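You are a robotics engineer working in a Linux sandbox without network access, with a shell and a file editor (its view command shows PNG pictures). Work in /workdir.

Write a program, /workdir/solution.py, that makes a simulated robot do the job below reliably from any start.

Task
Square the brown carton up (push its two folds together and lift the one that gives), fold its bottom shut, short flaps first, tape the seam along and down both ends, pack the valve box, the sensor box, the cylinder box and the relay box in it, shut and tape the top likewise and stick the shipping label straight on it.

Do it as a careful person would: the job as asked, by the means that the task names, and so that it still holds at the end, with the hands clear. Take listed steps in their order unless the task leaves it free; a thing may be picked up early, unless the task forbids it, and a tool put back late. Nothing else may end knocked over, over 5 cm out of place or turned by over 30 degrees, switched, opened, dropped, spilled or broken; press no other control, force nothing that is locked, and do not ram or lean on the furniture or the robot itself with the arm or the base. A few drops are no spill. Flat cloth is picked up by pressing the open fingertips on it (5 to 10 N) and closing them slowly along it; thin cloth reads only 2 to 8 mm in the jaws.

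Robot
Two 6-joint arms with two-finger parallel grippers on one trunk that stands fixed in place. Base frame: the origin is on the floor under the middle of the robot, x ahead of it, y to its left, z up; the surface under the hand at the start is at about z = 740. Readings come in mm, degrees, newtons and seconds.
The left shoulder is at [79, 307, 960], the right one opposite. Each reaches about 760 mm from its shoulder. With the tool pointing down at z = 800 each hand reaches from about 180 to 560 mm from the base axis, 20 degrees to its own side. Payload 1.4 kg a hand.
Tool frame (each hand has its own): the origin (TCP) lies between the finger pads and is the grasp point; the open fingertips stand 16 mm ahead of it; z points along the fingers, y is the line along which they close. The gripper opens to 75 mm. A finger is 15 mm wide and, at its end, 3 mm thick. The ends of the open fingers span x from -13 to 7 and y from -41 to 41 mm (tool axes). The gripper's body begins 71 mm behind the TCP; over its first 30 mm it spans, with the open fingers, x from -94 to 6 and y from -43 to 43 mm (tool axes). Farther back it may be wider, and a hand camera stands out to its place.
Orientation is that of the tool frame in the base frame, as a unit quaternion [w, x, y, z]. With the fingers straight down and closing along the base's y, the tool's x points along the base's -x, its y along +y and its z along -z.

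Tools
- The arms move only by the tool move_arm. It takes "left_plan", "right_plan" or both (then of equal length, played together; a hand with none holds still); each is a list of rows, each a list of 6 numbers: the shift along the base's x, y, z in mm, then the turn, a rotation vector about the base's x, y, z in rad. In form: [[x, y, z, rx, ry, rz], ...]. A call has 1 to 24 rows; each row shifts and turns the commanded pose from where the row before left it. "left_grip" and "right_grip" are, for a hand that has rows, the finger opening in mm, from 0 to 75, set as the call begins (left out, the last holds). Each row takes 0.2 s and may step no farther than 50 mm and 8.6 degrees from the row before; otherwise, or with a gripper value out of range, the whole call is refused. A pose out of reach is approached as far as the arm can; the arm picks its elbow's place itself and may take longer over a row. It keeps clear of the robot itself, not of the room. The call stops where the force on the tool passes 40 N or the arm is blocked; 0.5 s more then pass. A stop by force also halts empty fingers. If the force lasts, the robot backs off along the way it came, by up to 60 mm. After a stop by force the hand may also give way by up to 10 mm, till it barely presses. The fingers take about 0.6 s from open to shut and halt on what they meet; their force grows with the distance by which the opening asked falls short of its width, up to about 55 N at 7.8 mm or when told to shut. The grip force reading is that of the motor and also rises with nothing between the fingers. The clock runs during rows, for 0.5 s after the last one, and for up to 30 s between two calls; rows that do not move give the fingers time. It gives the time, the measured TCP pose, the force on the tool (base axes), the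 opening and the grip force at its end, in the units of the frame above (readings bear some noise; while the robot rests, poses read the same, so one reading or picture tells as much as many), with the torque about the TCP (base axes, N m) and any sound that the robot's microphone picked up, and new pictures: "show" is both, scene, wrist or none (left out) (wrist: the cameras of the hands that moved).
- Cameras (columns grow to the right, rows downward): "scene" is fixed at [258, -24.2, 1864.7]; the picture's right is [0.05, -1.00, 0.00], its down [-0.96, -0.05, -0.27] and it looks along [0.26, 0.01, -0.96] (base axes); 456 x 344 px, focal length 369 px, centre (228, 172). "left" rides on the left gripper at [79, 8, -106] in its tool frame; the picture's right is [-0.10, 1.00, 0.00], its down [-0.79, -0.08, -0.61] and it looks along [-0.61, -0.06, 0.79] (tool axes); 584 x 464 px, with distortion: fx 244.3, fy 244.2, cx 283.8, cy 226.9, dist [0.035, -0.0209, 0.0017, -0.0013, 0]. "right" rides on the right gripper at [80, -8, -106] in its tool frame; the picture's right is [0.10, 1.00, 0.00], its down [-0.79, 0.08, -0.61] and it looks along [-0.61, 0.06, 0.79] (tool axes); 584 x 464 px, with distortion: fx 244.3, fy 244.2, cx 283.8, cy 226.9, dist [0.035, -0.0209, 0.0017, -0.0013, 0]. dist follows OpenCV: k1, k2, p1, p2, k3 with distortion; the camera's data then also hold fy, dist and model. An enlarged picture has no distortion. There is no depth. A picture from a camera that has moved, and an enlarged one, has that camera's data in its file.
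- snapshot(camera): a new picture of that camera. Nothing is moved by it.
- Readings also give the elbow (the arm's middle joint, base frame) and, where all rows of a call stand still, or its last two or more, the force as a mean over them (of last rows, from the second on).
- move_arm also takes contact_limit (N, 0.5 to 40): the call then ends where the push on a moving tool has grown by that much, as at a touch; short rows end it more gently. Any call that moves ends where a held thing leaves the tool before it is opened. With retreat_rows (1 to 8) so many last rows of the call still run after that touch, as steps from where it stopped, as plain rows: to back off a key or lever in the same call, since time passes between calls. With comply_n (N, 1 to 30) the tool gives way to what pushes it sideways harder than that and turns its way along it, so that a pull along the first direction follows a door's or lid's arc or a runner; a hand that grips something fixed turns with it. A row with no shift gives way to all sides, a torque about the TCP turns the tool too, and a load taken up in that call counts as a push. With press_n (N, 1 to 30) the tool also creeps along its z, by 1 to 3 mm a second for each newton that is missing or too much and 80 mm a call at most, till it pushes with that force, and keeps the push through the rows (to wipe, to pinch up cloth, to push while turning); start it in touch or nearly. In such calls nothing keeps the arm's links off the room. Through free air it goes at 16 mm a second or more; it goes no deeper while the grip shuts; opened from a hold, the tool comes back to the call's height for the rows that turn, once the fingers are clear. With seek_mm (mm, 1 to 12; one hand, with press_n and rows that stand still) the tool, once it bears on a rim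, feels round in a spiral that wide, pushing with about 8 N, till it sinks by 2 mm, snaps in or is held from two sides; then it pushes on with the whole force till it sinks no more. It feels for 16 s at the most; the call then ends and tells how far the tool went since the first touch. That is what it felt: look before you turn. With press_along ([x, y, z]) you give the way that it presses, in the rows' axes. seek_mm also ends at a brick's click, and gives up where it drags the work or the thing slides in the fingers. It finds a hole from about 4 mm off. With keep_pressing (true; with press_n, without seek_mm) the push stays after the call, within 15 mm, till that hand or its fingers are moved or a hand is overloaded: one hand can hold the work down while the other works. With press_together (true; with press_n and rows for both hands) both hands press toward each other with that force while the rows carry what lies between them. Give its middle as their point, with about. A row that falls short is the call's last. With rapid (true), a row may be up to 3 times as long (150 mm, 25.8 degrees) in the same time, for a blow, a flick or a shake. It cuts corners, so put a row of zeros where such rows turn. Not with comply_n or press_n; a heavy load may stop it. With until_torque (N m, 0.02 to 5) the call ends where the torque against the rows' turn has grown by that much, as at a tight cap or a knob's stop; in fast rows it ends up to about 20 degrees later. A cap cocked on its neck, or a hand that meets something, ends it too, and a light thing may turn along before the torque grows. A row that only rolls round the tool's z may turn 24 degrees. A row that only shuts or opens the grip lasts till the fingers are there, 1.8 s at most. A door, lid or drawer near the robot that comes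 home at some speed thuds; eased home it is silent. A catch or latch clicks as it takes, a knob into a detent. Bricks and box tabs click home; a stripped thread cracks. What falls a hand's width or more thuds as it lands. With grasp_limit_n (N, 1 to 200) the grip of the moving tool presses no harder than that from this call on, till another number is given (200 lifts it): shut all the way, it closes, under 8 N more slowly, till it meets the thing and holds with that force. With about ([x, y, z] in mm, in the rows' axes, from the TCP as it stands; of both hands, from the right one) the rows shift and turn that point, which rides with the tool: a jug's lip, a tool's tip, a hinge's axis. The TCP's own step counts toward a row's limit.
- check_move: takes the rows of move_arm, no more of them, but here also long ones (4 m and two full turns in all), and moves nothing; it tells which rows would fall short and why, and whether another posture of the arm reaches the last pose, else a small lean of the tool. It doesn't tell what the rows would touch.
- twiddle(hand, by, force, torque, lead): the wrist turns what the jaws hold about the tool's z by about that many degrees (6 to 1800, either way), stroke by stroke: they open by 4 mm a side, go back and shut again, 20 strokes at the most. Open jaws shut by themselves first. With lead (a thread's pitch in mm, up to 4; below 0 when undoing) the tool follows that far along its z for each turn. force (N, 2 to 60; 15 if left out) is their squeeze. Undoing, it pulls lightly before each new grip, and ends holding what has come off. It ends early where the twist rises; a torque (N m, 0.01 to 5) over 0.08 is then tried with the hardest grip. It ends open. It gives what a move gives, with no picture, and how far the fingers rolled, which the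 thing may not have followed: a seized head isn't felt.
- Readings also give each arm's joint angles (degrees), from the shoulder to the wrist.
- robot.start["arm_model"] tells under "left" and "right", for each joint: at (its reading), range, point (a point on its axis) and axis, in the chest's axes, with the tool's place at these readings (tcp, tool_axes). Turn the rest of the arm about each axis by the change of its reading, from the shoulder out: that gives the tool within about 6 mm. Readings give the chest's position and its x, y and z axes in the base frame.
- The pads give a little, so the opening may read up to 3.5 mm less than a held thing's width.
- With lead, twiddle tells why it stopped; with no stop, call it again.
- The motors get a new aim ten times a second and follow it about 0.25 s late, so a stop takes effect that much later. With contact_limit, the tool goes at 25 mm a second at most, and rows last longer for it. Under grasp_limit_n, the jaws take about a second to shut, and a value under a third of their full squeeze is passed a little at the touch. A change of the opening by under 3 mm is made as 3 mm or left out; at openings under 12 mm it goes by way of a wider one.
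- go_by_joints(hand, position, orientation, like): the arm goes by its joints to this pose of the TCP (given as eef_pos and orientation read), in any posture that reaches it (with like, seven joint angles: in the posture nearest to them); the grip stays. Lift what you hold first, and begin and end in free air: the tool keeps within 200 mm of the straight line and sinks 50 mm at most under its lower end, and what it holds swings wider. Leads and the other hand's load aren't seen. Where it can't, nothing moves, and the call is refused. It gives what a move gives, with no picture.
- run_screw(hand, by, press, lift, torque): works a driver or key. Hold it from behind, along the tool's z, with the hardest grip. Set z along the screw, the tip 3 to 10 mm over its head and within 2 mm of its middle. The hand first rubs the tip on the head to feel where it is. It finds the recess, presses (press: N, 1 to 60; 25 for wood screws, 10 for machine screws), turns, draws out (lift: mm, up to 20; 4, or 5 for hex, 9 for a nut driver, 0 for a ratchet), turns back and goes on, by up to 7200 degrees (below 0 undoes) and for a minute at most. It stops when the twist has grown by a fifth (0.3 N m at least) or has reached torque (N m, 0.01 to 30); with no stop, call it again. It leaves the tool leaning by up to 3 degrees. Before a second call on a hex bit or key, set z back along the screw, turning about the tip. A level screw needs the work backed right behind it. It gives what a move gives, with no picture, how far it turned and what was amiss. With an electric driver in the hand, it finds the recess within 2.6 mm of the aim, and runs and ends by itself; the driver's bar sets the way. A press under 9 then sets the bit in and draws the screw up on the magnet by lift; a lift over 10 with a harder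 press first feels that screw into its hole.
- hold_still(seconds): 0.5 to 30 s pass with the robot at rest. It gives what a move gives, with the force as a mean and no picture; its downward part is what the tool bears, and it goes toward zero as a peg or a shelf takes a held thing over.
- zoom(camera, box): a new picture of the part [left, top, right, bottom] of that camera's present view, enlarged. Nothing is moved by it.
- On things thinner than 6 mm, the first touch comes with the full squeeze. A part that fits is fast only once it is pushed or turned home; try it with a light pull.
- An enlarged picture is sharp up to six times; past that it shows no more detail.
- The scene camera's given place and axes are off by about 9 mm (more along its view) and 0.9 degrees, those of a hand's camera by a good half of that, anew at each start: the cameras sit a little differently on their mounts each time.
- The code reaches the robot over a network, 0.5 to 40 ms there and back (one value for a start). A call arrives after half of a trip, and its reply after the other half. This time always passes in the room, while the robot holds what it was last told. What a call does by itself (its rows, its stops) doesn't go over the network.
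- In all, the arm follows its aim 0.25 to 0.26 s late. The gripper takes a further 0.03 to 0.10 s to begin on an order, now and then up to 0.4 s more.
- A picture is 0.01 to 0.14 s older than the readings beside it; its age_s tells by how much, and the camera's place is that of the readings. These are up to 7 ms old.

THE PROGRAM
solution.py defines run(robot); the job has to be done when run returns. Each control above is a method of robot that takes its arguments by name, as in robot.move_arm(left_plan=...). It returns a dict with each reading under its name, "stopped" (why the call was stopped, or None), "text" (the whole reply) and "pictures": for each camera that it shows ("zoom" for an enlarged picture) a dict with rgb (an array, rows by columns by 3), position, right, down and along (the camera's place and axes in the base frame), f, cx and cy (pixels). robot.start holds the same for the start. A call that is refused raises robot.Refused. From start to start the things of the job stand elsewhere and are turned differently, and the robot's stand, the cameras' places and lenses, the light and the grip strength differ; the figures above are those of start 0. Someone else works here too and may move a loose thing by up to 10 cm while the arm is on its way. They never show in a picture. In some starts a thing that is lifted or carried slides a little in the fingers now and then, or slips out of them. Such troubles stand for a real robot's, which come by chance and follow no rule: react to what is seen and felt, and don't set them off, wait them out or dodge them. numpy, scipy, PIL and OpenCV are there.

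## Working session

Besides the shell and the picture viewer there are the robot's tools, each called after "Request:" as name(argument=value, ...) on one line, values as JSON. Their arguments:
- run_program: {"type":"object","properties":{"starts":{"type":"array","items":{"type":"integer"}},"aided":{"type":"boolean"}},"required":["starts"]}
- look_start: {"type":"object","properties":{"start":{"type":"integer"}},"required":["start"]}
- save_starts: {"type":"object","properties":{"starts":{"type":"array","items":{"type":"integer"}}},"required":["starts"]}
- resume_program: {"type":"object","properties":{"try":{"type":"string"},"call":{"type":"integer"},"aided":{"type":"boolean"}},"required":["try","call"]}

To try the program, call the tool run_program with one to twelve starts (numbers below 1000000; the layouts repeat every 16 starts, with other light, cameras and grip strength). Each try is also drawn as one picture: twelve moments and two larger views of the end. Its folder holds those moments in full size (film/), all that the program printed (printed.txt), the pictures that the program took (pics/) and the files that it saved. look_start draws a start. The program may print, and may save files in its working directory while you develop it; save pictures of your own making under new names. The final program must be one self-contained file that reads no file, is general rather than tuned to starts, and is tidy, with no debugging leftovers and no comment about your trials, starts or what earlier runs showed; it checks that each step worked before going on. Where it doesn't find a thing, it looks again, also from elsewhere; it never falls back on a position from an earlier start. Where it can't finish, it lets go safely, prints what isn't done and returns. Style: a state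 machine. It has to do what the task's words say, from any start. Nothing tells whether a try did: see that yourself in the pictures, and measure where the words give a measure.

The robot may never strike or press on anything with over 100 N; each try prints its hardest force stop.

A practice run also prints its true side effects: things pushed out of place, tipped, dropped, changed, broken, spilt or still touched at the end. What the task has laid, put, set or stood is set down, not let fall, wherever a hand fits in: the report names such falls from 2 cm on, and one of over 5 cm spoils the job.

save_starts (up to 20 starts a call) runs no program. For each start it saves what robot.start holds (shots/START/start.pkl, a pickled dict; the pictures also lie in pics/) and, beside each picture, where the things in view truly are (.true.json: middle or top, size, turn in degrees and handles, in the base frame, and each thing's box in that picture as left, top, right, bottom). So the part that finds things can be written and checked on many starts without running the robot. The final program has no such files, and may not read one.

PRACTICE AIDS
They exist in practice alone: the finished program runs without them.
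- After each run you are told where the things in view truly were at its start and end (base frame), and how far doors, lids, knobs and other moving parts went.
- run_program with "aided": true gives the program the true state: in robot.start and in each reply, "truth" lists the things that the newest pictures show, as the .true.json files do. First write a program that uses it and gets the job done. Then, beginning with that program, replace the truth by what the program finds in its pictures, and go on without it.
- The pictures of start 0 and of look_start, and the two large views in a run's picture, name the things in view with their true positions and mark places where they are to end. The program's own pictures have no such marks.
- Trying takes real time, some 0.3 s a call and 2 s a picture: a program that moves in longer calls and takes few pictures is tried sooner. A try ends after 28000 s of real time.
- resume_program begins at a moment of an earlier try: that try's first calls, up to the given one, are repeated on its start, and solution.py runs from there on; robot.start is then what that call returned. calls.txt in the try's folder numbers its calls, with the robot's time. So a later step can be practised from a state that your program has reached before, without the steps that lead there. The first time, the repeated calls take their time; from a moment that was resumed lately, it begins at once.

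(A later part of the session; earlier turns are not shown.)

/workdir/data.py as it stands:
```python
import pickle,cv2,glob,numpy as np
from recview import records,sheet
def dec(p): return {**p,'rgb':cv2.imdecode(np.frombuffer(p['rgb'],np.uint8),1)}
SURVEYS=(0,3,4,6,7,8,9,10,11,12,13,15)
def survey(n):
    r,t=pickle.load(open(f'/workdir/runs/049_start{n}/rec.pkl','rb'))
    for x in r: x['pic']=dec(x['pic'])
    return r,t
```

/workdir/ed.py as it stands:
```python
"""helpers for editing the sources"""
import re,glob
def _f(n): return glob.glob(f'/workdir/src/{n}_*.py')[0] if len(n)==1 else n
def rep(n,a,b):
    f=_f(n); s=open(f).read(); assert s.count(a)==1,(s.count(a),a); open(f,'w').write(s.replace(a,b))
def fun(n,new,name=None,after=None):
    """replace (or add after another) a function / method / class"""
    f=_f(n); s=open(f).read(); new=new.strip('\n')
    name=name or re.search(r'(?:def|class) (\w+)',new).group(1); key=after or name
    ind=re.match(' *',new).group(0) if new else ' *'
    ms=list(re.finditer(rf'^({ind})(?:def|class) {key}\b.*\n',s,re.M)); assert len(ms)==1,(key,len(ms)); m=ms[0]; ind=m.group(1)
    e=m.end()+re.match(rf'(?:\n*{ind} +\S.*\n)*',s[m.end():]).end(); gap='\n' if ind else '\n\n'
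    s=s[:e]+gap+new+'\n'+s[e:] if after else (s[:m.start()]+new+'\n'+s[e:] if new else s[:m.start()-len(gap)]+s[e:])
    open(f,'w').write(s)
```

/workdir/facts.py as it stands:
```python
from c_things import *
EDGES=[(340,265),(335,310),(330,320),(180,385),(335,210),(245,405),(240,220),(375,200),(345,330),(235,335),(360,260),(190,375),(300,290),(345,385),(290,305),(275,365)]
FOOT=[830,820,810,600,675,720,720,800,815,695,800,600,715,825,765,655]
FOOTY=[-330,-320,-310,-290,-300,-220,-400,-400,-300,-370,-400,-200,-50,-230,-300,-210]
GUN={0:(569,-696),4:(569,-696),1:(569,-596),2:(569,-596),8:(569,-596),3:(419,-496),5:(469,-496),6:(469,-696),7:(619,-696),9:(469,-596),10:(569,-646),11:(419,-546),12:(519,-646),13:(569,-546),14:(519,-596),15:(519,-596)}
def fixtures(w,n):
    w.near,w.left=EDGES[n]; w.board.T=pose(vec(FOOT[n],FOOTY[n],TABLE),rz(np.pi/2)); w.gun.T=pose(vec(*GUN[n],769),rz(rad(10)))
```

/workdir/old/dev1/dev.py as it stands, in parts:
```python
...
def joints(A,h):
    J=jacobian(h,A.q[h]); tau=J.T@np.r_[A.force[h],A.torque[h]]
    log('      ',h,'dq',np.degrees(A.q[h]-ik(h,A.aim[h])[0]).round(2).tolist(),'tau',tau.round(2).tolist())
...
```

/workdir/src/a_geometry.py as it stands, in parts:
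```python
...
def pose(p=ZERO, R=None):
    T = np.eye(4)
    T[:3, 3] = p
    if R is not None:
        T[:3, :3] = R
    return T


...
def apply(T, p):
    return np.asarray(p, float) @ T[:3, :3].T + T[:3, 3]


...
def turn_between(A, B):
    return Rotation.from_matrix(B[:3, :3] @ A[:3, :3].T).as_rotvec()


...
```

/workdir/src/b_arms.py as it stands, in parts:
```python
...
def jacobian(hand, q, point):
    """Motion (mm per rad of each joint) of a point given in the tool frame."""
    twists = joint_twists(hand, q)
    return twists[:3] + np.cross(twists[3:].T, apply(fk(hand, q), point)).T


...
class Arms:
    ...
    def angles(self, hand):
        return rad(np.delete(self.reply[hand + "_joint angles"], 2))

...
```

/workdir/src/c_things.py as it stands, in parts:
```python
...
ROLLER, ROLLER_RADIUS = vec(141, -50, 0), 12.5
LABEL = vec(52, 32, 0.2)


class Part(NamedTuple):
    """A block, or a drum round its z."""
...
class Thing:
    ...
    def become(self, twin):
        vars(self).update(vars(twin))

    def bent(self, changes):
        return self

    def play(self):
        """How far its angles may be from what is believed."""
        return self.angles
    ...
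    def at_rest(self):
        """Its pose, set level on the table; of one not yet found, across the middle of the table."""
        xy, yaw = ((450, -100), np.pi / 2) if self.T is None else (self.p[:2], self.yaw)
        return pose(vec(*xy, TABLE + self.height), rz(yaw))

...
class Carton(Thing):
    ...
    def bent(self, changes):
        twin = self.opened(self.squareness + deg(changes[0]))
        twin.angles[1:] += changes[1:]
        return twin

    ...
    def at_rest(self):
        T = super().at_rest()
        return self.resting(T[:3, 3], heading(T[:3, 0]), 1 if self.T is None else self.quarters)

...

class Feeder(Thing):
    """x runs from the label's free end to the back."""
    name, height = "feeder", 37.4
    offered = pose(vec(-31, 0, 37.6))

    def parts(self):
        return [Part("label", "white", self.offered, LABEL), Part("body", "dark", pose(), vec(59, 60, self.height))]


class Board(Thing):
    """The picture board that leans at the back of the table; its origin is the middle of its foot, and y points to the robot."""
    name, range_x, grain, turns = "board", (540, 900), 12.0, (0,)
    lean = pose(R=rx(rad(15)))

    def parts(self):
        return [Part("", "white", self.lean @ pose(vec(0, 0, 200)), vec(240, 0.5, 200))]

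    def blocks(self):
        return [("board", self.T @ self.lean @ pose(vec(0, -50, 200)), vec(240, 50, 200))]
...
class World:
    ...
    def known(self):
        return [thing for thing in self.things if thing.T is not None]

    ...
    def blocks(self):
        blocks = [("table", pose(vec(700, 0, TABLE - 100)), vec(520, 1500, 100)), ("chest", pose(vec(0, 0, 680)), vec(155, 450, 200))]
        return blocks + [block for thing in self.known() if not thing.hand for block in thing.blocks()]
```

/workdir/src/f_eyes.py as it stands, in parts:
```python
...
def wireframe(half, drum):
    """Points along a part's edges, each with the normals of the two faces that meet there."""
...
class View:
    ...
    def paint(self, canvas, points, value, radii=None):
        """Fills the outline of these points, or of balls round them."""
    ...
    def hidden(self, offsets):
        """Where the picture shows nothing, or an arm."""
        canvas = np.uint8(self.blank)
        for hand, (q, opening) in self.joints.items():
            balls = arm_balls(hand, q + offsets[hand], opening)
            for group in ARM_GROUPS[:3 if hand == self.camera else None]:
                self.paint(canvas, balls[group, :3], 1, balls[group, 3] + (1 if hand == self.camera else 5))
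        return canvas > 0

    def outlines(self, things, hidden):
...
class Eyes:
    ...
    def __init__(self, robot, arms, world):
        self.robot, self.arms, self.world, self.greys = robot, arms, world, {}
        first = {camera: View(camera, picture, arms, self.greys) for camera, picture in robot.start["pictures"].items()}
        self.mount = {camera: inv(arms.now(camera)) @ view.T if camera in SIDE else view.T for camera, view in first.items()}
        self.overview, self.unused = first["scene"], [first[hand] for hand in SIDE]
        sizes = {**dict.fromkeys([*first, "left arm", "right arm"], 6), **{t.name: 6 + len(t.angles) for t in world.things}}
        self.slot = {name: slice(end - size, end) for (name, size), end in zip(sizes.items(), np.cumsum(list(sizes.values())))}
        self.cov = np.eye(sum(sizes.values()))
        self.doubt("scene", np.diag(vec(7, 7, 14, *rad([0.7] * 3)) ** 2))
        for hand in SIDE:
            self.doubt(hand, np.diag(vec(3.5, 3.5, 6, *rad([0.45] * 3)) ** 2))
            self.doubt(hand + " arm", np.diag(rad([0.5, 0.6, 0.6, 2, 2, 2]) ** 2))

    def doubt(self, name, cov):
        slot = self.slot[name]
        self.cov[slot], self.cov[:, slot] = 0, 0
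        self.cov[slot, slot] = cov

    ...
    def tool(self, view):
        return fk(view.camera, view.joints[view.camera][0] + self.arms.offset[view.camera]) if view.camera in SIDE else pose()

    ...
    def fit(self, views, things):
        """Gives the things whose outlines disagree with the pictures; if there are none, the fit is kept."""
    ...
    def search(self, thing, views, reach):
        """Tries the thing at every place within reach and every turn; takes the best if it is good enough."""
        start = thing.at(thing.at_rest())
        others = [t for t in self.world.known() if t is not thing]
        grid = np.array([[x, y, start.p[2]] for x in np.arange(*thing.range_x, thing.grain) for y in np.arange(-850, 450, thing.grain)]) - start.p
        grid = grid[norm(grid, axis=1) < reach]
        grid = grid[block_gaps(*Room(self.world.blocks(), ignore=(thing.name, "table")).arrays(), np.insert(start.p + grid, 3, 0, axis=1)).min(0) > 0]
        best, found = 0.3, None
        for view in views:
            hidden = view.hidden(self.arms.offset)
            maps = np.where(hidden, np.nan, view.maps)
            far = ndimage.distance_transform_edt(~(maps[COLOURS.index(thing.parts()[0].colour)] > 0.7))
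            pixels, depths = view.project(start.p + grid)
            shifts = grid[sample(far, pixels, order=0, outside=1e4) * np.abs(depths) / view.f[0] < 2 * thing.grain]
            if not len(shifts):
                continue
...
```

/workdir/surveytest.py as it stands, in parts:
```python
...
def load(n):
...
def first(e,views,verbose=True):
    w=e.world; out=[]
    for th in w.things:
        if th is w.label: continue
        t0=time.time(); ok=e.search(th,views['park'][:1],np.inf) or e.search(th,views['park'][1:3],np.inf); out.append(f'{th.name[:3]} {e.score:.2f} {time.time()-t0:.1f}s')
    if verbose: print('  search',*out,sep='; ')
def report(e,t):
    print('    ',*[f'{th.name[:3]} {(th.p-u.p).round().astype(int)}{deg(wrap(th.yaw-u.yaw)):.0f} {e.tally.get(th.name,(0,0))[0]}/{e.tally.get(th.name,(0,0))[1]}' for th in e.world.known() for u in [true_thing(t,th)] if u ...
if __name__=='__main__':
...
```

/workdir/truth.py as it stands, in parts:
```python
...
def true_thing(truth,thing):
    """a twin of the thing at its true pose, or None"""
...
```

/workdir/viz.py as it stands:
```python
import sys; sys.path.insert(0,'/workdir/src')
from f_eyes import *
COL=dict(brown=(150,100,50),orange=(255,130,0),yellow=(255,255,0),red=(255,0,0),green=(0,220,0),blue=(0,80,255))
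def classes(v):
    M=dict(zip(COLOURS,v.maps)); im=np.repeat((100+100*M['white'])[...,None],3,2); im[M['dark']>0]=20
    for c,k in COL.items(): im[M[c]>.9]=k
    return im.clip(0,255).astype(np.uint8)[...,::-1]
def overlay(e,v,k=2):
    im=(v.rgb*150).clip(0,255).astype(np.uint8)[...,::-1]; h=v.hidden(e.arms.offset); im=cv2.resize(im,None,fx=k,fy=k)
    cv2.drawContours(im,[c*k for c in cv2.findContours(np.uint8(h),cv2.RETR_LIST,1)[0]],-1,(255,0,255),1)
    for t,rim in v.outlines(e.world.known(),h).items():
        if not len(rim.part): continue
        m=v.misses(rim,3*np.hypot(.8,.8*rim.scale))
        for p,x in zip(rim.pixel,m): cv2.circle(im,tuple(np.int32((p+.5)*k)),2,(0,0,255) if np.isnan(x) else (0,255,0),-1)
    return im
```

View /workdir/v/a.png

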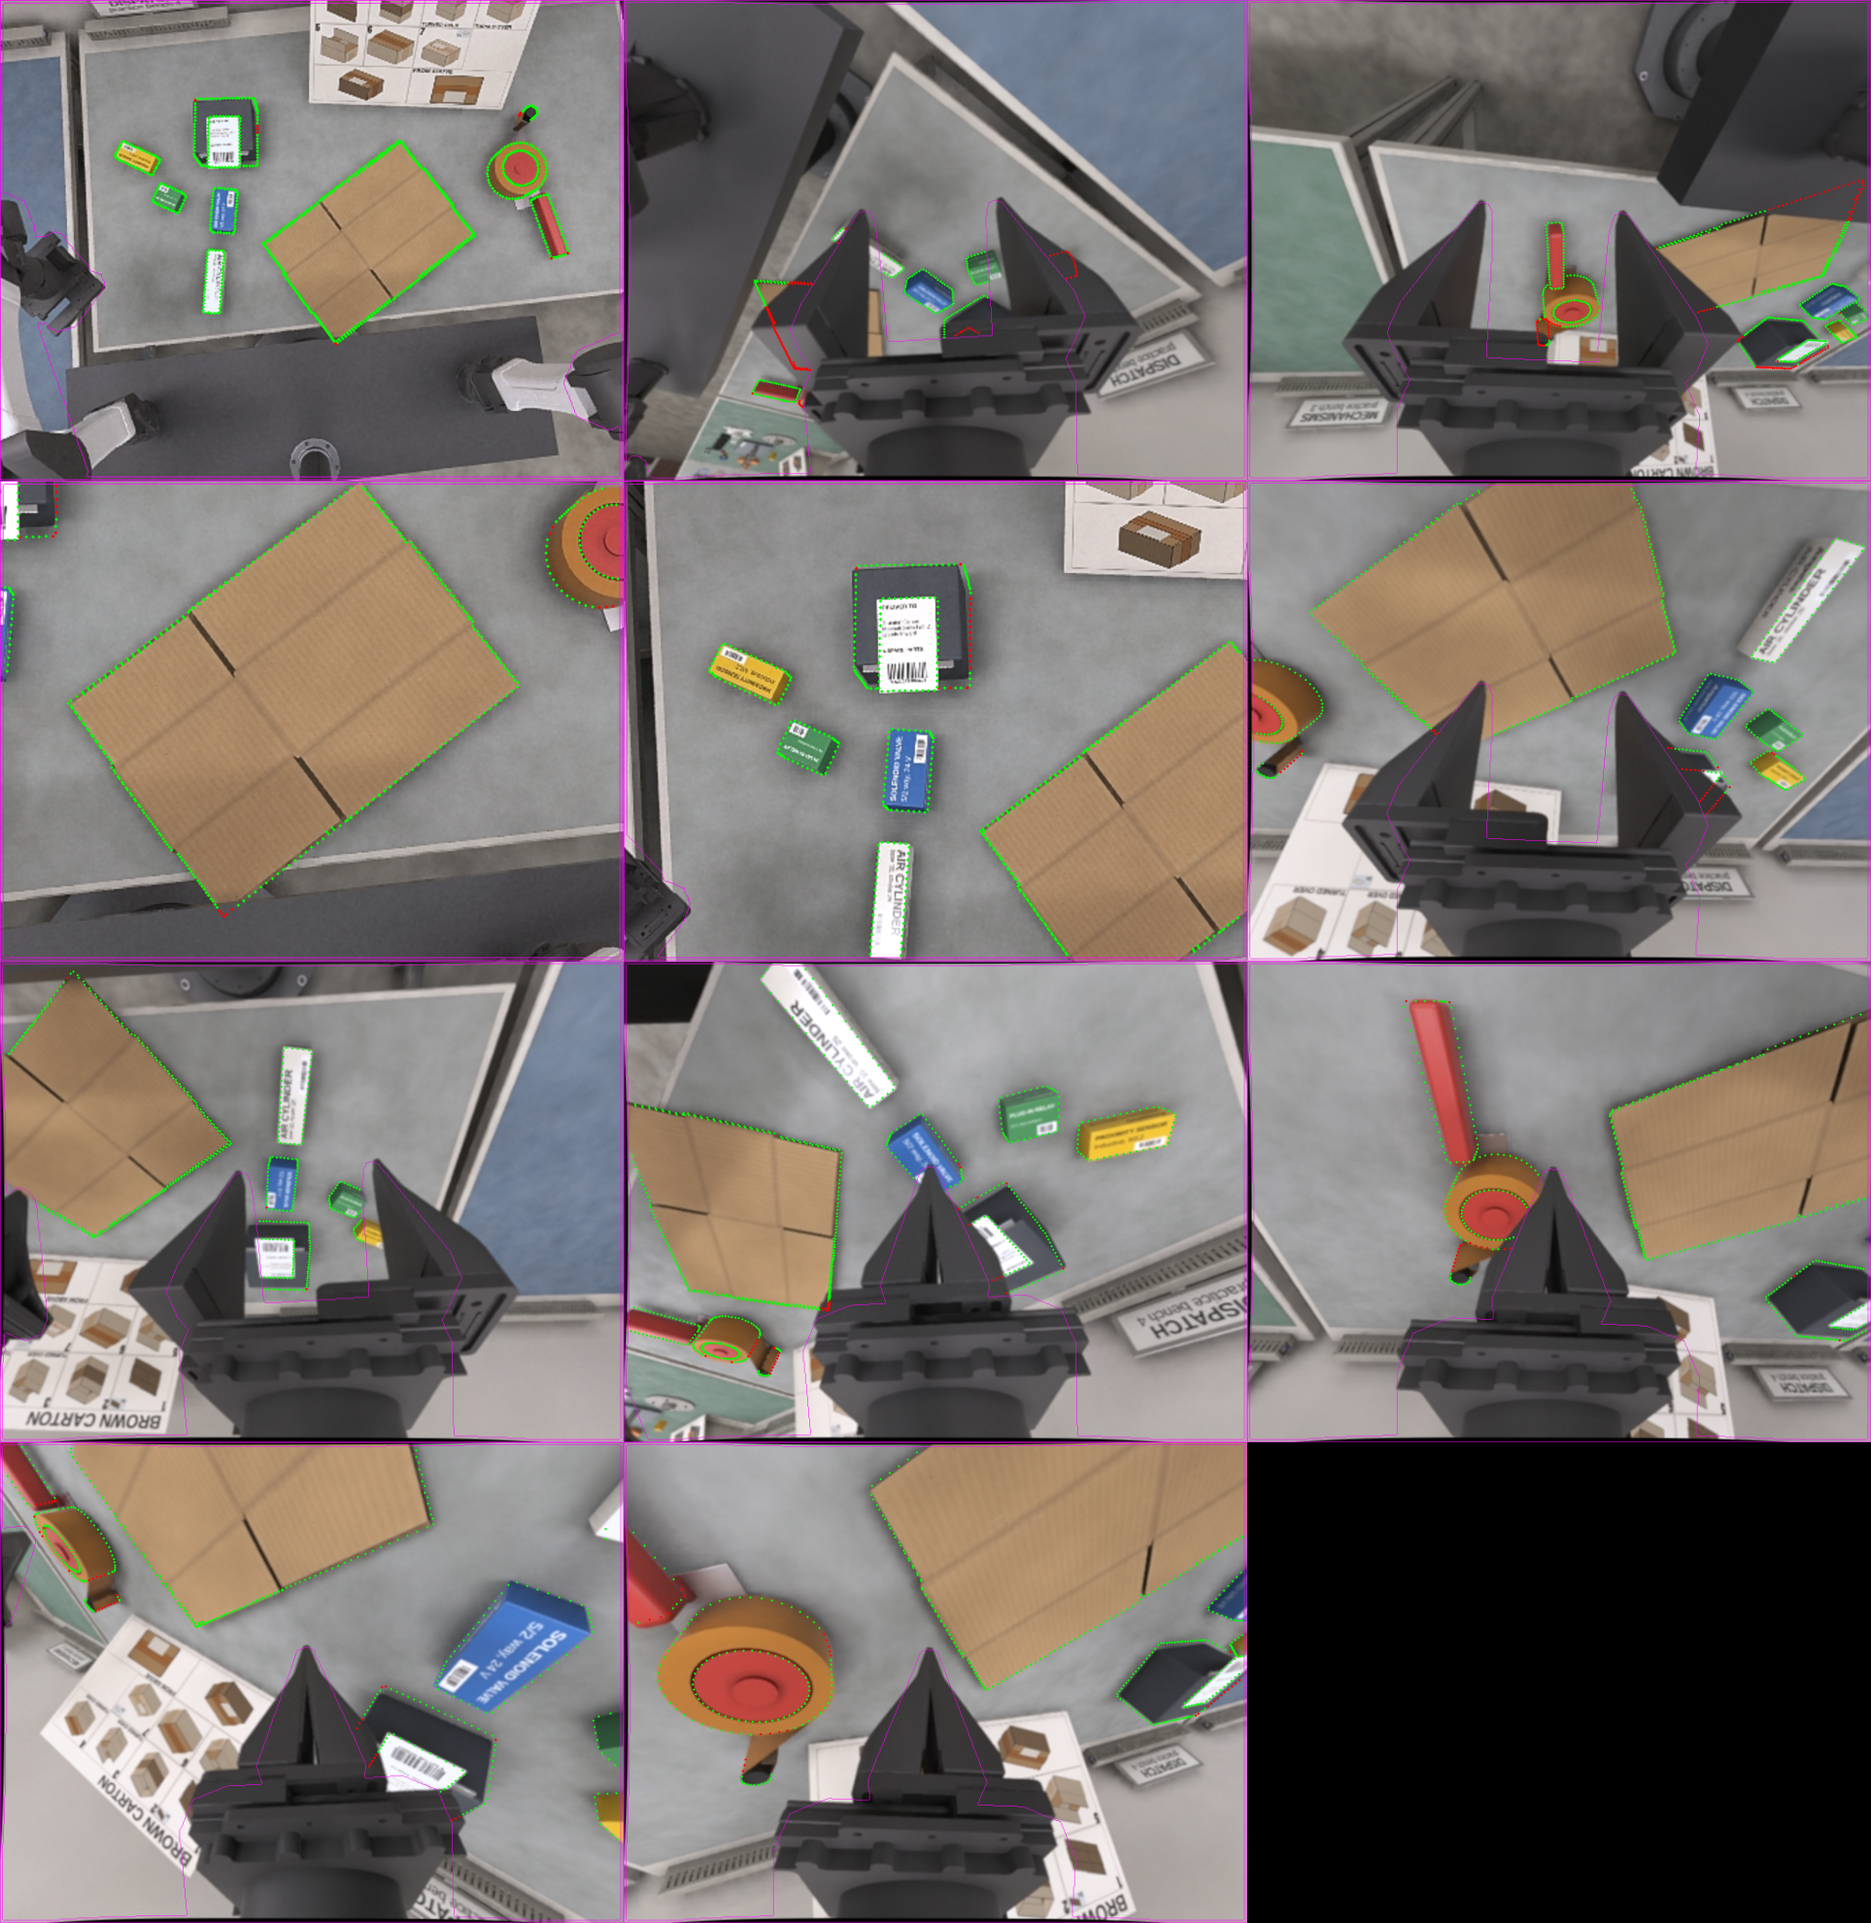

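```bash
cd /workdir && export OMP_NUM_THREADS=1 && python3 - <<'EOF'
from ed import *
fun('c','''
class Feeder(Thing):
    """x runs from the label's free end to the back; the angles tell how far the label lies aside (in 100 mm) and askew."""
    name, height = "feeder", 37.4

    def __init__(self):
        super().__init__()
        self.angles, self.loaded = np.zeros(3), True

    def play(self):
        return vec(0.02, 0.04, 0.07)

    def offered(self):
        return pose(vec(100 * self.angles[0] - 31, 100 * self.angles[1], self.height + LABEL[2]), rz(self.angles[2]))

    def parts(self):
        return [Part("label", "white", self.offered(), LABEL)] * self.loaded + [Part("body", "dark", pose(), vec(59, 60, self.height))]
''')
rep('c','''    def bent(self, changes):
        return self
''','''    def bent(self, changes):
        twin = self.at(self.T)
        twin.angles += changes
        return twin
''')
rep('f','''        canvas = np.uint8(self.blank)
''','''        canvas = np.zeros(self.blank.shape, np.uint8)
        self.paint(canvas, apply(CHEST[1], wireframe(tuple(CHEST[2]), False)[1]), 1)
''')
rep('f','''        return canvas > 0
''','''        return (canvas > 0) | self.blank | (cv2.dilate(canvas, np.ones((61, 61))) * self.maps[-1] * (self.camera in SIDE) > 0)
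''')
rep('c',''', ("chest", pose(vec(0, 0, 680)), vec(155, 450, 200))]''',''', CHEST]''')
rep('c','LABEL = vec(52, 32, 0.2)\n','LABEL = vec(52, 32, 0.2)\nCHEST = ("chest", pose(vec(0, 0, 680)), vec(155, 450, 200))\n')
rep('surveytest.py',"for u in [true_thing(t,th)] if u],sep='; ')","for u in [true_thing(t,th)] if u and th.name[:3] not in ('sen','rel')],*[deg(o) for o in e.arms.offset.values()],sep='; ')")
EOF
python3 surveytest.py 0 4 6 7 8 9 10 11 12 13 15 3 | cut -c1-260
```

```text
0
  search; boa 0.46 0.0s; car 0.64 0.4s; tap 0.32 0.2s; fee 0.71 0.6s; val 0.62 0.1s; cyl 0.97 0.4s; sen 0.59 0.1s; rel 0.53 0.1s
  refuted [] 0.8s board (811,-377,740) y88 (np.int64(209), 287)
    ; car [-4  1  1]-0 1250/1255; val [-4  2  0]-1 259/268; cyl [-4  2  0]-0 279/279; [-0.2  0.2 -0.4  1.4 -0.7  1.1]; [-0.4  0.1 -0.3  1.6 -0.9 -1. ]
4
  search; boa 0.32 0.0s; car 0.69 0.3s; tap 0.30 0.3s; fee 0.59 0.6s; val 0.71 0.1s; cyl 0.93 0.3s; sen 0.68 0.1s; rel 0.74 0.1s
  refuted ['board'] 0.7s board (684,-286,740) y90 (np.int64(173), 451)
    ; car [-15  -8   0]0 1087/1133; fee [  0 -15   0]-6 416/494; val [ -1 -21   0]-1 176/178; cyl [  2 -11   0]-4 244/244; [0. 0. 0. 0. 0. 0.]; [0. 0. 0. 0. 0. 0.]
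6
  search; boa 0.30 0.0s; car 0.76 0.4s; tap 0.43 0.2s; fee 0.67 0.8s; val 0.73 0.1s; cyl 0.93 0.5s; sen 0.58 0.1s; rel 0.70 0.1s
  refuted [] 0.7s board ? None
    ; car [ 0 -2  0]-0 1180/1225; tap [-1 -2  0]-1 305/309; fee [ 1 -2  1]-2 337/423; val [ 2 -2  0]-1 176/176; cyl [ 0 -2  0]0 222/222; [-0.  -0.1 -0.2 -0.7 -0.2 -2.6]; [ 0.2  0.2 -0.7  0.5  0.6 -4.3]
  refuted []
    ; car [-1 -1  1]0 361/389; tap [ 0 -1  1]-1 260/291; fee [-1  0 -1]-2 22/22; val [ 0  0 -1]-0 20/20; cyl [-2  0  0]0 46/46; [-0.1  0.4 -0.6 -0.3 -0.1 -2.5]; [ 0.2  0.4 -1.1  0.8  0.5 -4.4]
  refuted []
    ; car [ 0 -1  1]0 369/382; tap [1 1 1]0 183/225; fee [-2  1 -1]-2 141/169; val [-2  2 -1]-0 63/64; cyl [-3  0  0]0 0/0; [-0.   0.5 -0.3 -0.4  0.2 -2.3]; [ 0.5  0.7 -0.7  0.2  0.6 -4.4]
7
  search; boa 0.30 0.0s; car 0.76 0.3s; tap 0.30 0.3s; fee 0.71 0.5s; val 0.62 0.1s; cyl 0.89 0.3s; sen 0.61 0.1s; rel 0.62 0.1s
  refuted [] 0.6s board ? None
    ; car [-3 -1  0]-0 1132/1155; val [ 1 -2  0]-1 274/281; cyl [ 0 -2  0]0 274/275; [-0.5 -0.3 -0.4 -0.2 -1.2  3.7]; [-0.9  0.3 -0.2  0.2 -1.7 -0.8]
8
  search; boa 0.37 0.0s; car 0.71 0.4s; tap 0.61 0.2s; fee 0.66 0.7s; val 0.63 0.1s; cyl 0.95 0.4s; sen 0.55 0.1s; rel 0.69 0.1s
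  refuted ['board'] 0.8s board (815,-310,739) y90 (np.int64(200), 392)
    ; car [8 6 0]-0 1317/1322; fee [ 4 13  0]6 381/434; val [ 3 11  0]-2 185/186; cyl [3 8 0]-4 272/272; [0. 0. 0. 0. 0. 0.]; [0. 0. 0. 0. 0. 0.]
9
  search; boa 0.30 0.1s; car 0.73 0.5s; tap 0.47 0.3s; fee 0.74 0.9s; val 0.70 0.1s; cyl 0.96 0.5s; sen 0.68 0.1s; rel 0.69 0.1s
  refuted [] 0.8s board ? None
    ; car [4 5 1]0 1320/1343; tap [6 3 0]1 459/481; fee [5 5 0]1 403/458; val [3 6 0]1 303/305; cyl [3 5 0]-0 189/189; [-0.4 -0.1 -0.4 -0.6  1.9  2.7]; [ 0.4  0.1 -0.4 -1.2  0.4 -1.5]
  refuted []
    ; car [5 4 1]0 363/364; tap [6 2 0]0 250/285; fee [5 5 0]0 61/71; val [ 4  5 -1]1 35/35; cyl [3 4 0]-0 46/46; [-0.2  0.3 -0.8 -0.4  2.1  3. ]; [ 0.4  0.1 -0.5 -1.1  0.5 -1.3]
  refuted []
    ; car [5 5 1]0 385/385; tap [7 3 0]1 244/270; fee [5 6 0]1 118/159; val [ 4  7 -1]1 38/39; cyl [ 3  5 -1]0 0/0; [-0.1  0.4 -0.3 -0.9  2.2  3.2]; [ 0.8  0.3 -0.5 -1.3  0.7 -1.2]
10
  search; boa 0.30 0.0s; car 0.73 0.4s; tap 0.64 0.2s; fee 0.69 0.5s; val 0.49 0.1s; cyl 1.01 0.3s; sen 0.64 0.1s; rel 0.74 0.1s
  refuted [] 0.8s board ? None
    ; car [-8 -2  0]-0 1252/1253; val [-8 -1  0]0 306/312; cyl [-10  -2   0]0 212/212; [ 0.   0.1 -0.2  2.8 -0.3  0. ]; [-0.3  0.  -0.   2.8 -0.2 -3. ]
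11
  search; boa 0.31 0.0s; car 0.80 0.5s; tap 0.32 0.5s; fee 0.75 1.0s; val 0.59 0.1s; cyl 0.79 0.6s; sen 0.51 0.1s; rel 0.75 0.1s
  refuted ['board', 'tape gun'] 0.8s board (768,-202,740) y90 (np.int64(147), 295)
    ; car [-4  3  0]0 1271/1279; tap [ 49 -24   0]76 184/359; fee [-2 -1  0]-1 498/575; val [5 0 0]8 212/226; cyl [-1 -1  0]4 200/200; [0. 0. 0. 0. 0. 0.]; [0. 0. 0. 0. 0. 0.]
  refuted ['board']
    ; car [-4  3  0]0 335/338; tap [ 49 -24   0]76 140/235; fee [-2 -1  0]-1 40/47; val [ 4 -2  0]8 12/13; cyl [-1 -1  0]4 14/14; [0. 0. 0. 0. 0. 0.]; [0. 0. 0. 0. 0. 0.]
  refuted ['board']
    ; car [-4  3  0]0 284/284; tap [ 49 -24   0]76 175/260; fee [-2  0  0]-1 135/153; val [ 4 -2  0]8 0/0; cyl [-1 -1  0]4 0/0; [0. 0. 0. 0. 0. 0.]; [0. 0. 0. 0. 0. 0.]
12
  search; boa 0.34 0.0s; car 0.78 0.4s; tap 0.48 0.2s; fee 0.69 0.5s; val 0.55 0.1s; cyl 1.02 0.3s; sen 0.66 0.1s; rel 0.65 0.1s
  refuted ['board'] 0.6s board (720,-286,740) y90 (np.int64(187), 408)
    ; car [21 11  0]-2 851/858; fee [16  4  0]-1 427/461; val [17  8  0]-2 172/175; cyl [17  5  0]1 199/199; [0. 0. 0. 0. 0. 0.]; [0. 0. 0. 0. 0. 0.]
13
  search; boa 0.38 0.0s; car 0.60 0.4s; tap 0.56 0.2s; fee 0.71 0.6s; val 0.72 0.1s; cyl 0.83 0.3s; sen 0.35 0.1s; rel 0.58 0.1s
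  refuted [] 0.7s board (822,-202,739) y84 (np.int64(221), 350)
    ; car [8 3 0]0 1330/1335; fee [10  5  0]-0 375/413; val [8 4 0]-0 304/314; cyl [6 3 0]0 266/266; [-0.7 -0.7 -0.5 -2.  -0.1 -1.7]; [ 0.   0.1 -0.5 -0.5 -0.6 -0.4]
15
  search; boa 0.30 0.0s; car 0.73 0.4s; tap 0.53 0.2s; fee 0.72 0.9s; val 0.65 0.1s; cyl 0.89 0.5s; sen 0.52 0.1s; rel 0.80 0.1s
  refuted [] 0.7s board ? None
    ; car [-20  -3   1]-1 1337/1341; fee [-8 -4  0]0 395/431; val [-16   0   0]-0 283/284; cyl [-15  -1   0]0 270/271; [-0.6 -0.4  0.2  1.4 -0.2 -2.1]; [ 0.4 -0.   0.2  4.2  2.7  3.1]
3
  search; boa 0.30 0.0s; car 0.70 0.5s; tap 0.56 0.2s; fee 0.60 0.8s; val 0.44 0.1s; cyl 1.10 0.5s; sen 0.61 0.1s; rel 0.63 0.1s
  refuted [] 0.7s board ? None
    ; car [-16   0   1]-0 1242/1273; tap [-17   0   0]-0 494/536; fee [-12  -5   0]-3 399/472; val [-13   1   0]1 324/325; cyl [-13   2   0]-0 192/192; [-0.7  0.3  0.1  2.5 -0.7  1.3]; [-0.7  0.1  0.4  3.2 -1.4  2.1]
  refuted []
    ; car [-15   0   1]-0 352/352; tap [-17  -1   0]0 272/303; fee [-11  -5   0]-3 147/153; val [-12   1   0]1 38/40; cyl [-12   1   0]-1 33/33; [-0.3  0.9 -0.   2.2 -0.5  1.8]; [-0.9  0.1  0.2  3.5 -1.5  1.8]
  refuted []
    ; car [-15   0   1]-0 249/249; tap [-16  -1   0]0 241/286; fee [-12  -4   0]-2 143/157; val [-13   1   0]1 71/71; cyl [-13   1   0]-0 0/0; [-0.3  0.8  0.1  2.3 -0.5  1.9]; [-1.   0.4 -0.1  3.6 -1.7  1.4]
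```

```bash
cd /workdir && export OMP_NUM_THREADS=1 && cat > t.py <<'EOF'
from surveytest import *
ALL=[]
for n in map(int,sys.argv[1:]):
    e,views,t=load(n); w=e.world; print(n)
    for th in [w.carton,w.gun,*w.boxes]:
        th.T=th.at_rest(); u=true_thing(t,th)
        if u: th.become(u); e.doubt(th.name,np.eye(6+len(th.angles))*1e-8)
        else: th.T=None
    for h in SIDE:
      for tag in views:
        v=[x for x in views[tag] if x.camera==h]
        for rep in range(2):
            e.doubt(h+' arm',np.eye(6)*rad(4)**2); bad=e.fit(v,w.known())
        q=v[0].joints[h][0]; A,B=fk(h,q),e.tool(v[0])
        print('  ',h[0],tag[:4],'q',deg(q).round(),'dp',(B-A)[:3,3],'drot',deg(turn_between(A,B)),'tool',A[:3,:3].T@deg(turn_between(A,B)),'dq',deg(e.arms.offset[h]),sum(x[0] for x in e.tally.values()),len(bad))
EOF
python3 t.py 3 6 9 11 15 10 13
```

```text
3
   l star q [24.  4. 94. 82. 89. 24.] dp [-0.   3.6  1.5] drot [1.  2.4 2.8] tool [-1.   2.4 -2.8] dq [-1.   1.8 -1.9  2.6 -0.   1.7] 328 0
   l park q [-15.  -6. 110.  76.  90. -68.] dp [-2.6 -1.2  0.5] drot [-1.2  1.4  2.6] tool [ 1.8 -0.1 -2.6] dq [-0.6  1.3 -1.2  1.6 -0.8  2. ] 130 0
   l near q [ 22.  30.  80.  70.  90. -20.] dp [-0.4  5.5  3.2] drot [1.2 2.5 2.8] tool [ 0.8  2.6 -2.8] dq [-0.9  2.3 -3.8  4.2  0.2  1.9] 482 0
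   l fold q [ 24.  28. 101.  26.  64.  33.] dp [ 1.6  8.9 -2.8] drot [1.1 4.2 1.9] tool [-1.7  2.4 -3.7] dq [-1.4  2.  -3.   4.9 -0.5  0.8] 331 0
   r star q [34. 20. 86. 73. 89. 33.] dp [  2.3 -10.4   0.8] drot [-0.8  3.  -2.4] tool [0.8 2.9 2.5] dq [-2.2  1.7 -2.   3.2 -0.9  0.2] 451 0
   r park q [-72.   8.  96.  76.  91. -78.] dp [10.3 14.6 -4.9] drot [ 4.1 -1.7 -2.6] tool [-3.9 -2.1  2.5] dq [ 1.   1.1 -0.4  2.6 -3.   3.4] 332 0
   r near q [-24.  20.  99.  60.  90. -32.] dp [1.8 5.5 0.5] drot [ 3.2  1.6 -2.5] tool [-3.4  1.2  2.4] dq [-0.4  2.6 -3.4  3.6 -2.3  2. ] 291 0
   r fold q [-18.  29.  95.  54.  74. -17.] dp [2.  3.3 2.3] drot [ 2.6  2.8 -2.7] tool [-2.3  2.   3.5] dq [-0.4  2.7 -3.9  4.  -1.6  2.4] 274 0
6
   l star q [-13.   7. 103.  70.  91. -12.] dp [ 1.  -0.4 -1.7] drot [ 0.5 -1.6 -2.3] tool [-0.5 -1.6  2.3] dq [ 0.5 -1.4  1.7 -2.   0.1 -1.8] 72 0
   l park q [-15.  -6. 111.  76.  90. -68.] dp [ 2.4 -0.6 -2.3] drot [ 0.6 -1.6 -2.3] tool [-1.6 -0.5  2.3] dq [ 0.5 -1.4  1.7 -2.   0.1 -1.8] 69 1
   l near q [ 22.  29.  81.  69.  89. -20.] dp [ 3.  -1.   2.8] drot [ 0.4 -1.6 -2.4] tool [-1.3 -0.9  2.4] dq [ 0.6 -0.8  0.4 -0.9  0.9 -1.8] 470 0
   l fold q [39. 40. 81. 28. 70. 47.] dp [ 0.1  0.4 -0.9] drot [ 1.5 -3.1 -1.3] tool [-1.  -1.8  3. ] dq [ 0.8 -0.7  0.8 -0.8  2.4 -2.2] 388 0
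   r star q [ -2.  -0. 111.  69.  90.  -2.] dp [ 0.5 -1.7  4.2] drot [-0.4 -0.4  4.8] tool [ 0.4 -0.3 -4.8] dq [ 0.7 -0.4 -0.7  0.7  0.4 -4.2] 439 0
   r park q [-73.   8.  96.  76.  90. -78.] dp [-3.5 -2.3  4.4] drot [ 0.1 -0.   4.7] tool [-0.  -0.  -4.7] dq [-0.7 -0.5 -0.4  1.  -0.  -5.3] 286 0
   r near q [-41.  49.  53.  78.  90. -29.] dp [ 1.  -2.3  3. ] drot [0.1 0.9 4.9] tool [ 0.1  0.9 -4.9] dq [ 0.4  1.2 -2.6  2.2  0.5 -4.5] 276 0
   r fold q [-34.  43.  74.  67.  74. -33.] dp [ 2.8 -3.3  2.2] drot [-0.4 -0.3  4.8] tool [-0.   1.  -4.7] dq [ 0.4  1.2 -2.6  2.2  0.5 -4.5] 370 1
9
   l star q [32. 18. 84. 77. 89. 32.] dp [ 0.3 -3.8  1. ] drot [ 1.5 -3.4  3.1] tool [-1.5 -3.4 -3. ] dq [ 1.7 -1.6  1.4 -1.7  3.2  4.7] 312 0
   l park q [-15.  -6. 111.  75.  90. -68.] dp [-2.7  4.5  8.6] drot [ 1.8 -1.3  2.9] tool [-2.1  0.6 -2.9] dq [-0.4 -1.4 -0.6  0.3  1.4  2.4] 208 0
   l near q [ 22.  29.  81.  69.  90. -20.] dp [ 0.1 -2.1  3. ] drot [ 1.4 -2.7  3.1] tool [-2.8 -1.1 -3.1] dq [ 0.9 -1.6  1.6 -1.9  2.4  4. ] 422 0
   l fold q [31. 33. 94. 25. 66. 41.] dp [ 0.7 -2.4 -0.3] drot [ 1.1 -0.9  3.8] tool [-1.5 -2.9 -2.4] dq [ 1.1 -1.3  1.9 -2.1  3.6  3.9] 435 0
   r star q [ 13.   9. 100.  70.  89.  13.] dp [ 0.3 -1.1  1.7] drot [-0.2 -1.9  1.8] tool [ 0.2 -1.8 -1.8] dq [ 0.4 -1.6  1.2 -1.3  0.6 -1.4] 467 0
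   r park q [-72.   7.  95.  76.  91. -78.] dp [-4.3 -9.7 -3. ] drot [-1.4 -0.8  1.9] tool [ 1.5 -0.7 -1.9] dq [-1.5 -0.   0.7 -2.3 -0.5 -3.3] 360 0
   r near q [-32.  43.  64.  73.  90. -36.] dp [ 0.4 -5.  -0.6] drot [-1.  -1.2  1.9] tool [ 1.1 -1.1 -1.9] dq [-0.3 -1.2  2.  -2.3  0.2 -2.2] 300 0
   r fold q [-26.  35.  87.  60.  74. -25.] dp [-0.2 -4.6 -1. ] drot [-1.3 -1.8  1.7] tool [ 1.1 -1.3 -2.3] dq [-0.3 -1.3  1.9 -2.2  0.4 -2.1] 325 0
11
   l star q [16. 13. 95. 71. 91. 16.] dp [3.2 4.1 1.3] drot [ 4.  -0.  -3.1] tool [-4.  -0.1  3.1] dq [ 1.5  1.5 -2.   1.6  3.8 -1.6] 246 0
   l park q [-15.  -6. 110.  76.  90. -67.] dp [3.2 6.6 6.4] drot [ 3.4  2.  -3.1] tool [-0.5  3.9  3.1] dq [ 1.5  1.5 -2.   1.6  3.8 -1.6] 91 1
   l near q [ 22.  30.  80.  70.  89. -20.] dp [3.6 2.6 2.4] drot [ 4.  -0.2 -3.3] tool [-3.   2.6  3.3] dq [ 1.3  1.6 -2.6  2.3  3.7 -1.9] 374 0
   l fold q [27. 30. 99. 25. 65. 37.] dp [ 4.8  3.9 -9.6] drot [ 4.6 -1.6 -1.2] tool [-4.2 -0.7  2.6] dq [ 0.8  1.7 -2.5  2.6  4.2 -2.6] 261 0
   r star q [30. 15. 94. 71. 89. 30.] dp [ 1.7 -0.9  1.5] drot [-0.8 -1.2  1. ] tool [ 0.8 -1.2 -1.1] dq [ 0.5 -0.3 -0.1 -0.2  1.3 -0.6] 385 0
   r park q [-72.   8.  96.  76.  91. -78.] dp [ 0.2 -0.2  4.4] drot [-0.4  0.8  1. ] tool [ 0.3  0.8 -1. ] dq [ 0.5 -0.2 -0.6  0.7  0.9 -0.5] 305 0
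   r near q [-30.  26.  91.  63.  90. -35.] dp [ 0.4 -1.9  0.7] drot [-0.5 -0.2  1. ] tool [ 0.5 -0.2 -1. ] dq [ 0.  -0.2  0.1 -0.3  0.3 -1. ] 295 0
   r fold q [-21.  32.  93.  56.  74. -21.] dp [ 0.6 -1.8  0.2] drot [-0.5 -0.5  1. ] tool [ 0.4 -0.3 -1.1] dq [ 0.  -0.2  0.1 -0.3  0.3 -1. ] 255 1
15
   l star q [-27.   6. 104.  70.  91. -27.] dp [-1.8 -2.8  8.3] drot [-0.4  0.1 -0.6] tool [0.4 0.1 0.6] dq [ 0.2 -0.6 -1.2  2.1 -0.3 -0.3] 178 0
   l park q [-15.  -6. 110.  76.  90. -68.] dp [-1.7 -0.2  9.8] drot [-0.3  0.8 -0.3] tool [0.8 0.3 0.3] dq [-0.1  0.3 -2.5  2.9 -0.1 -0.3] 213 0
   r star q [21. 20. 86. 72. 90. 21.] dp [ 4.8 -9.1  1.9] drot [-4.1  3.4 -2. ] tool [4.1 3.4 1.9] dq [-0.6  4.7 -6.4  6.3  2.6  1.4] 382 0
   r park q [-72.   9.  96.  76.  91. -78.] dp [11.4 16.5 -4.3] drot [ 3.8  3.7 -2. ] tool [-4.2  3.3  2. ] dq [ 4.   2.3 -0.8  3.6  2.   6.1] 256 0
10
   l star q [-24.   6.  98.  77.  91. -24.] dp [ 2.8 -4.   2.8] drot [-2.1  3.5 -0. ] tool [2.1 3.5 0.1] dq [ 0.6  3.9 -4.4  4.5 -0.6  0.5] 264 0
   l park q [-16.  -6. 110.  75.  90. -68.] dp [-8.5  0.8 13.6] drot [-0.2  3.8  0.5] tool [ 3.1  2.1 -0.5] dq [-0.2  1.7 -4.2  6.1  0.8  0.2] 152 0
   r star q [13.  8. 90. 81. 89. 13.] dp [ 0.6 -5.   2. ] drot [0.1 2.8 2.9] tool [-0.2  2.8 -2.8] dq [-0.9  2.6 -3.   3.2 -0.7 -3.8] 353 0
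   r park q [-73.   9.  96.  75.  90. -78.] dp [ 6.2 11.8 -5.9] drot [ 3.4 -0.2  2.9] tool [-3.4 -0.5 -2.9] dq [ 1.2  0.5  0.8  2.  -1.2 -1.7] 209 0
13
   l star q [-29.   6.  91.  83.  91. -29.] dp [-5.9  5.   9.3] drot [ 1.5 -3.  -1. ] tool [-1.5 -3.   0.9] dq [-1.4 -3.4  1.1 -1.1 -0.3 -2.4] 222 0
   l park q [-15.  -6. 110.  76.  90. -68.] dp [-10.4   5.6  18.9] drot [ 2.  -3.5 -0.6] tool [-4.  -0.6  0.6] dq [-1.3 -5.4  0.3  1.2  0.9 -2. ] 151 0
   r star q [20. 20. 87. 73. 89. 20.] dp [-1.2  1.2  4.6] drot [ 0.9 -0.8  0.2] tool [-0.9 -0.8 -0.2] dq [ 0.  -1.2  0.5 -0.3 -0.5 -0.2] 383 0
   r park q [-72.   9.  96.  76.  91. -78.] dp [-1.5 -5.1 -0.9] drot [-0.4 -2.   0.4] tool [ 0.6 -2.  -0.4] dq [-1.5  0.  -0.2 -0.8 -1.8 -1.9] 328 0
```

```bash
cd /workdir && export OMP_NUM_THREADS=1 && python3 - <<'EOF'
from ed import *
rep('f','''            self.doubt(hand + " arm", np.diag(rad([0.5, 0.6, 0.6, 2, 2, 2]) ** 2))
''','''            J = jacobian(hand, rad([0, 25, 90, 65, 90, 0]), ZERO)  # the joints are off by degrees, yet the TCP only by millimetres
            self.doubt(hand + " arm", np.linalg.inv(np.eye(6) / rad(3) ** 2 + J.T @ J / 3.5 ** 2))
''')
rep('surveytest.py',"if th is w.label: continue","if th in (w.label,w.board): continue")
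rep('f','best, found = 0.3, None','best, found = 0.34, None')
EOF
python3 surveytest.py 0 4 6 7 8 9 10 11 12 13 15 3 | cut -c1-260 | grep -v 'search\|refuted \[\]'
```

```text
0
    ; car [-4  1  0]-0 1249/1254; val [-3  1  0]-1 258/267; cyl [-3  2  0]-0 278/278; [-0.5  1.6 -2.3  2.3 -0.6  0.7]; [-1.   0.2 -0.6  1.8 -1.3 -1.4]
4
    ; car [-1  0  0]-1 1089/1128; fee [ 1 -4  1]-1 428/500; val [ 3 -2  0]0 176/179; cyl [ 2  0 -1]0 245/245; [-0.8 -0.1 -0.6 -0.9 -0.8  1. ]; [-1.2 -0.6  0.2 -0.7 -2.  -0.8]
6
    ; car [ 1 -2  0]0 1184/1224; tap [ 1 -1  0]-0 296/300; fee [ 1 -1  1]-1 341/423; val [ 1 -1  0]-0 173/173; cyl [ 0 -1  0]1 224/224; [-0.1 -0.7  0.6 -0.9 -0.3 -2.4]; [ 0.4  0.6 -1.4  1.   0.6 -4.4]
    ; car [ 0 -1  1]0 352/380; tap [ 1 -1  0]-0 260/282; fee [ 0  1 -1]-1 22/22; val [ 0  1 -1]-0 20/20; cyl [-1  0  0]0 46/46; [-0.2  0.5 -0.9 -0.  -0.1 -2.5]; [ 0.4  0.7 -1.8  1.4  0.5 -4.4]
    ; car [0 0 1]0 363/376; tap [2 1 1]0 190/223; fee [-1  2 -1]-1 140/169; val [-2  2 -1]-0 63/64; cyl [-3  0  0]0 0/0; [-0.   0.7 -0.7 -0.1  0.3 -2.3]; [ 0.6  0.9 -1.2  0.5  0.6 -4.4]
7
    ; car [-3 -1  0]-0 1130/1153; val [ 1 -1  0]-0 275/282; cyl [ 0 -1  0]0 274/275; [-1.1 -0.3 -0.5  0.  -1.3  3.2]; [-1.1  0.5 -0.7  0.5 -2.  -1.1]
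8
    ; car [8 7 0]0 1323/1327; fee [10  9  0]1 378/436; val [ 8 10 -1]2 185/186; cyl [6 7 0]0 272/272; [-0.8 -1.2  0.9 -2.1 -0.9 -1.7]; [-0.8 -0.4 -0.1 -1.9 -3.1 -2.7]
9
    ; car [4 5 1]0 1335/1355; tap [7 4 0]1 461/486; fee [4 7 0]1 399/452; val [2 6 0]1 302/304; cyl [1 5 0]0 189/189; [-0.3 -0.4 -0.1 -0.5  1.9  3.1]; [ 0.6  0.  -0.5 -1.   0.4 -1.6]
    ; car [5 3 1]0 363/364; tap [7 2 0]0 244/283; fee [6 4 0]0 61/71; val [ 5  5 -1]1 35/35; cyl [4 4 0]-0 46/46; [-0.1  0.6 -1.3 -0.1  2.1  3.1]; [ 0.5  0.1 -0.7 -0.9  0.5 -1.4]
    ; car [5 6 1]0 380/380; tap [8 4 0]1 244/271; fee [5 7 0]1 118/159; val [ 3  7 -1]1 38/39; cyl [ 3  5 -1]0 0/0; [-0.1  0.5 -0.4 -0.8  2.2  3.4]; [ 0.9  0.3 -0.6 -1.2  0.7 -1.2]
10
    ; car [-6 -4  0]-0 1245/1246; val [-4 -2  0]0 307/312; cyl [-6 -3  0]0 213/213; [ 0.1  2.1 -2.4  3.4 -0.1 -0.2]; [-0.5  0.8 -1.3  3.4 -0.2 -3. ]
11
    ; car [-2  3  1]0 1277/1284; fee [-1  4  0]-1 496/574; val [-3  2  0]1 213/227; cyl [-4  5  0]1 200/200; [ 1.4  1.1 -2.3  3.2  4.1 -1.3]; [ 0.5 -0.1 -0.2  0.1  1.  -0.7]
    ; car [-3  4  1]0 329/331; fee [-2  5  0]-1 24/45; val [-5  3  0]1 7/11; cyl [-6  6  0]1 14/14; [ 0.6  1.3 -2.2  3.   3.8 -2. ]; [ 0.6 -0.3  0.   0.   1.  -0.6]
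    ; car [-3  4  1]0 283/283; fee [-2  5  0]-1 105/139; val [-4  3  0]1 0/0; cyl [-5  7  0]1 0/0; [ 0.5  1.4 -1.5  2.2  3.9 -2.1]; [ 0.8 -0.3  0.1 -0.   1.2 -0.3]
12
    ; car [1 3 0]-0 856/860; fee [6 4 0]0 425/459; val [1 4 0]0 175/177; cyl [2 4 0]0 200/200; [-1.2  0.9 -2.   3.5 -1.3 -2.6]; [-0.8 -0.  -0.3  0.2 -2.1  1.7]
13
    ; car [6 3 1]0 1336/1341; fee [8 5 0]-0 374/414; val [6 4 0]-0 304/313; cyl [4 3 0]0 265/265; [-1.  -1.9  1.6 -2.7 -0.7 -1.8]; [-0.2  0.3 -1.2  0.2 -0.9 -0.7]
15
    ; car [-17  -2   0]-0 1341/1344; fee [-8 -2  0]0 399/429; val [-14   1   0]-0 284/285; cyl [-14   0   0]0 270/271; [-0.9 -0.3  0.6  0.8 -0.6 -2.2]; [ 0.8  0.7 -0.8  4.6  2.9  3.4]
3
    ; car [-13  -1   1]-1 1234/1245; tap [-16  -2   0]-0 493/534; fee [-8 -7  0]-3 411/482; val [-8  0  0]1 323/324; cyl [-8  1  0]-1 193/193; [-0.9  1.7 -2.1  3.4 -0.8  0.9]; [-1.2  0.7 -0.4  3.6 -1.5  2. ]
    ; car [-13  -2   0]-1 355/355; tap [-16  -3   0]-0 275/308; fee [-8 -7  0]-2 147/153; val [-8 -2  0]1 37/39; cyl [-8  0  0]-1 34/34; [-0.4  1.6 -1.7  3.2 -0.6  1.5]; [-1.4  0.5 -0.4  3.7 -1.6  1.7]
    ; car [-14  -1   1]-0 263/263; tap [-15  -2   0]0 233/283; fee [-10  -5   0]-2 142/158; val [-11   0   0]1 71/71; cyl [-11   0   0]-0 0/0; [-0.3  1.2 -0.6  2.6 -0.5  1.7]; [-1.2  0.6 -0.5  3.8 -1.7  1.4]
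```

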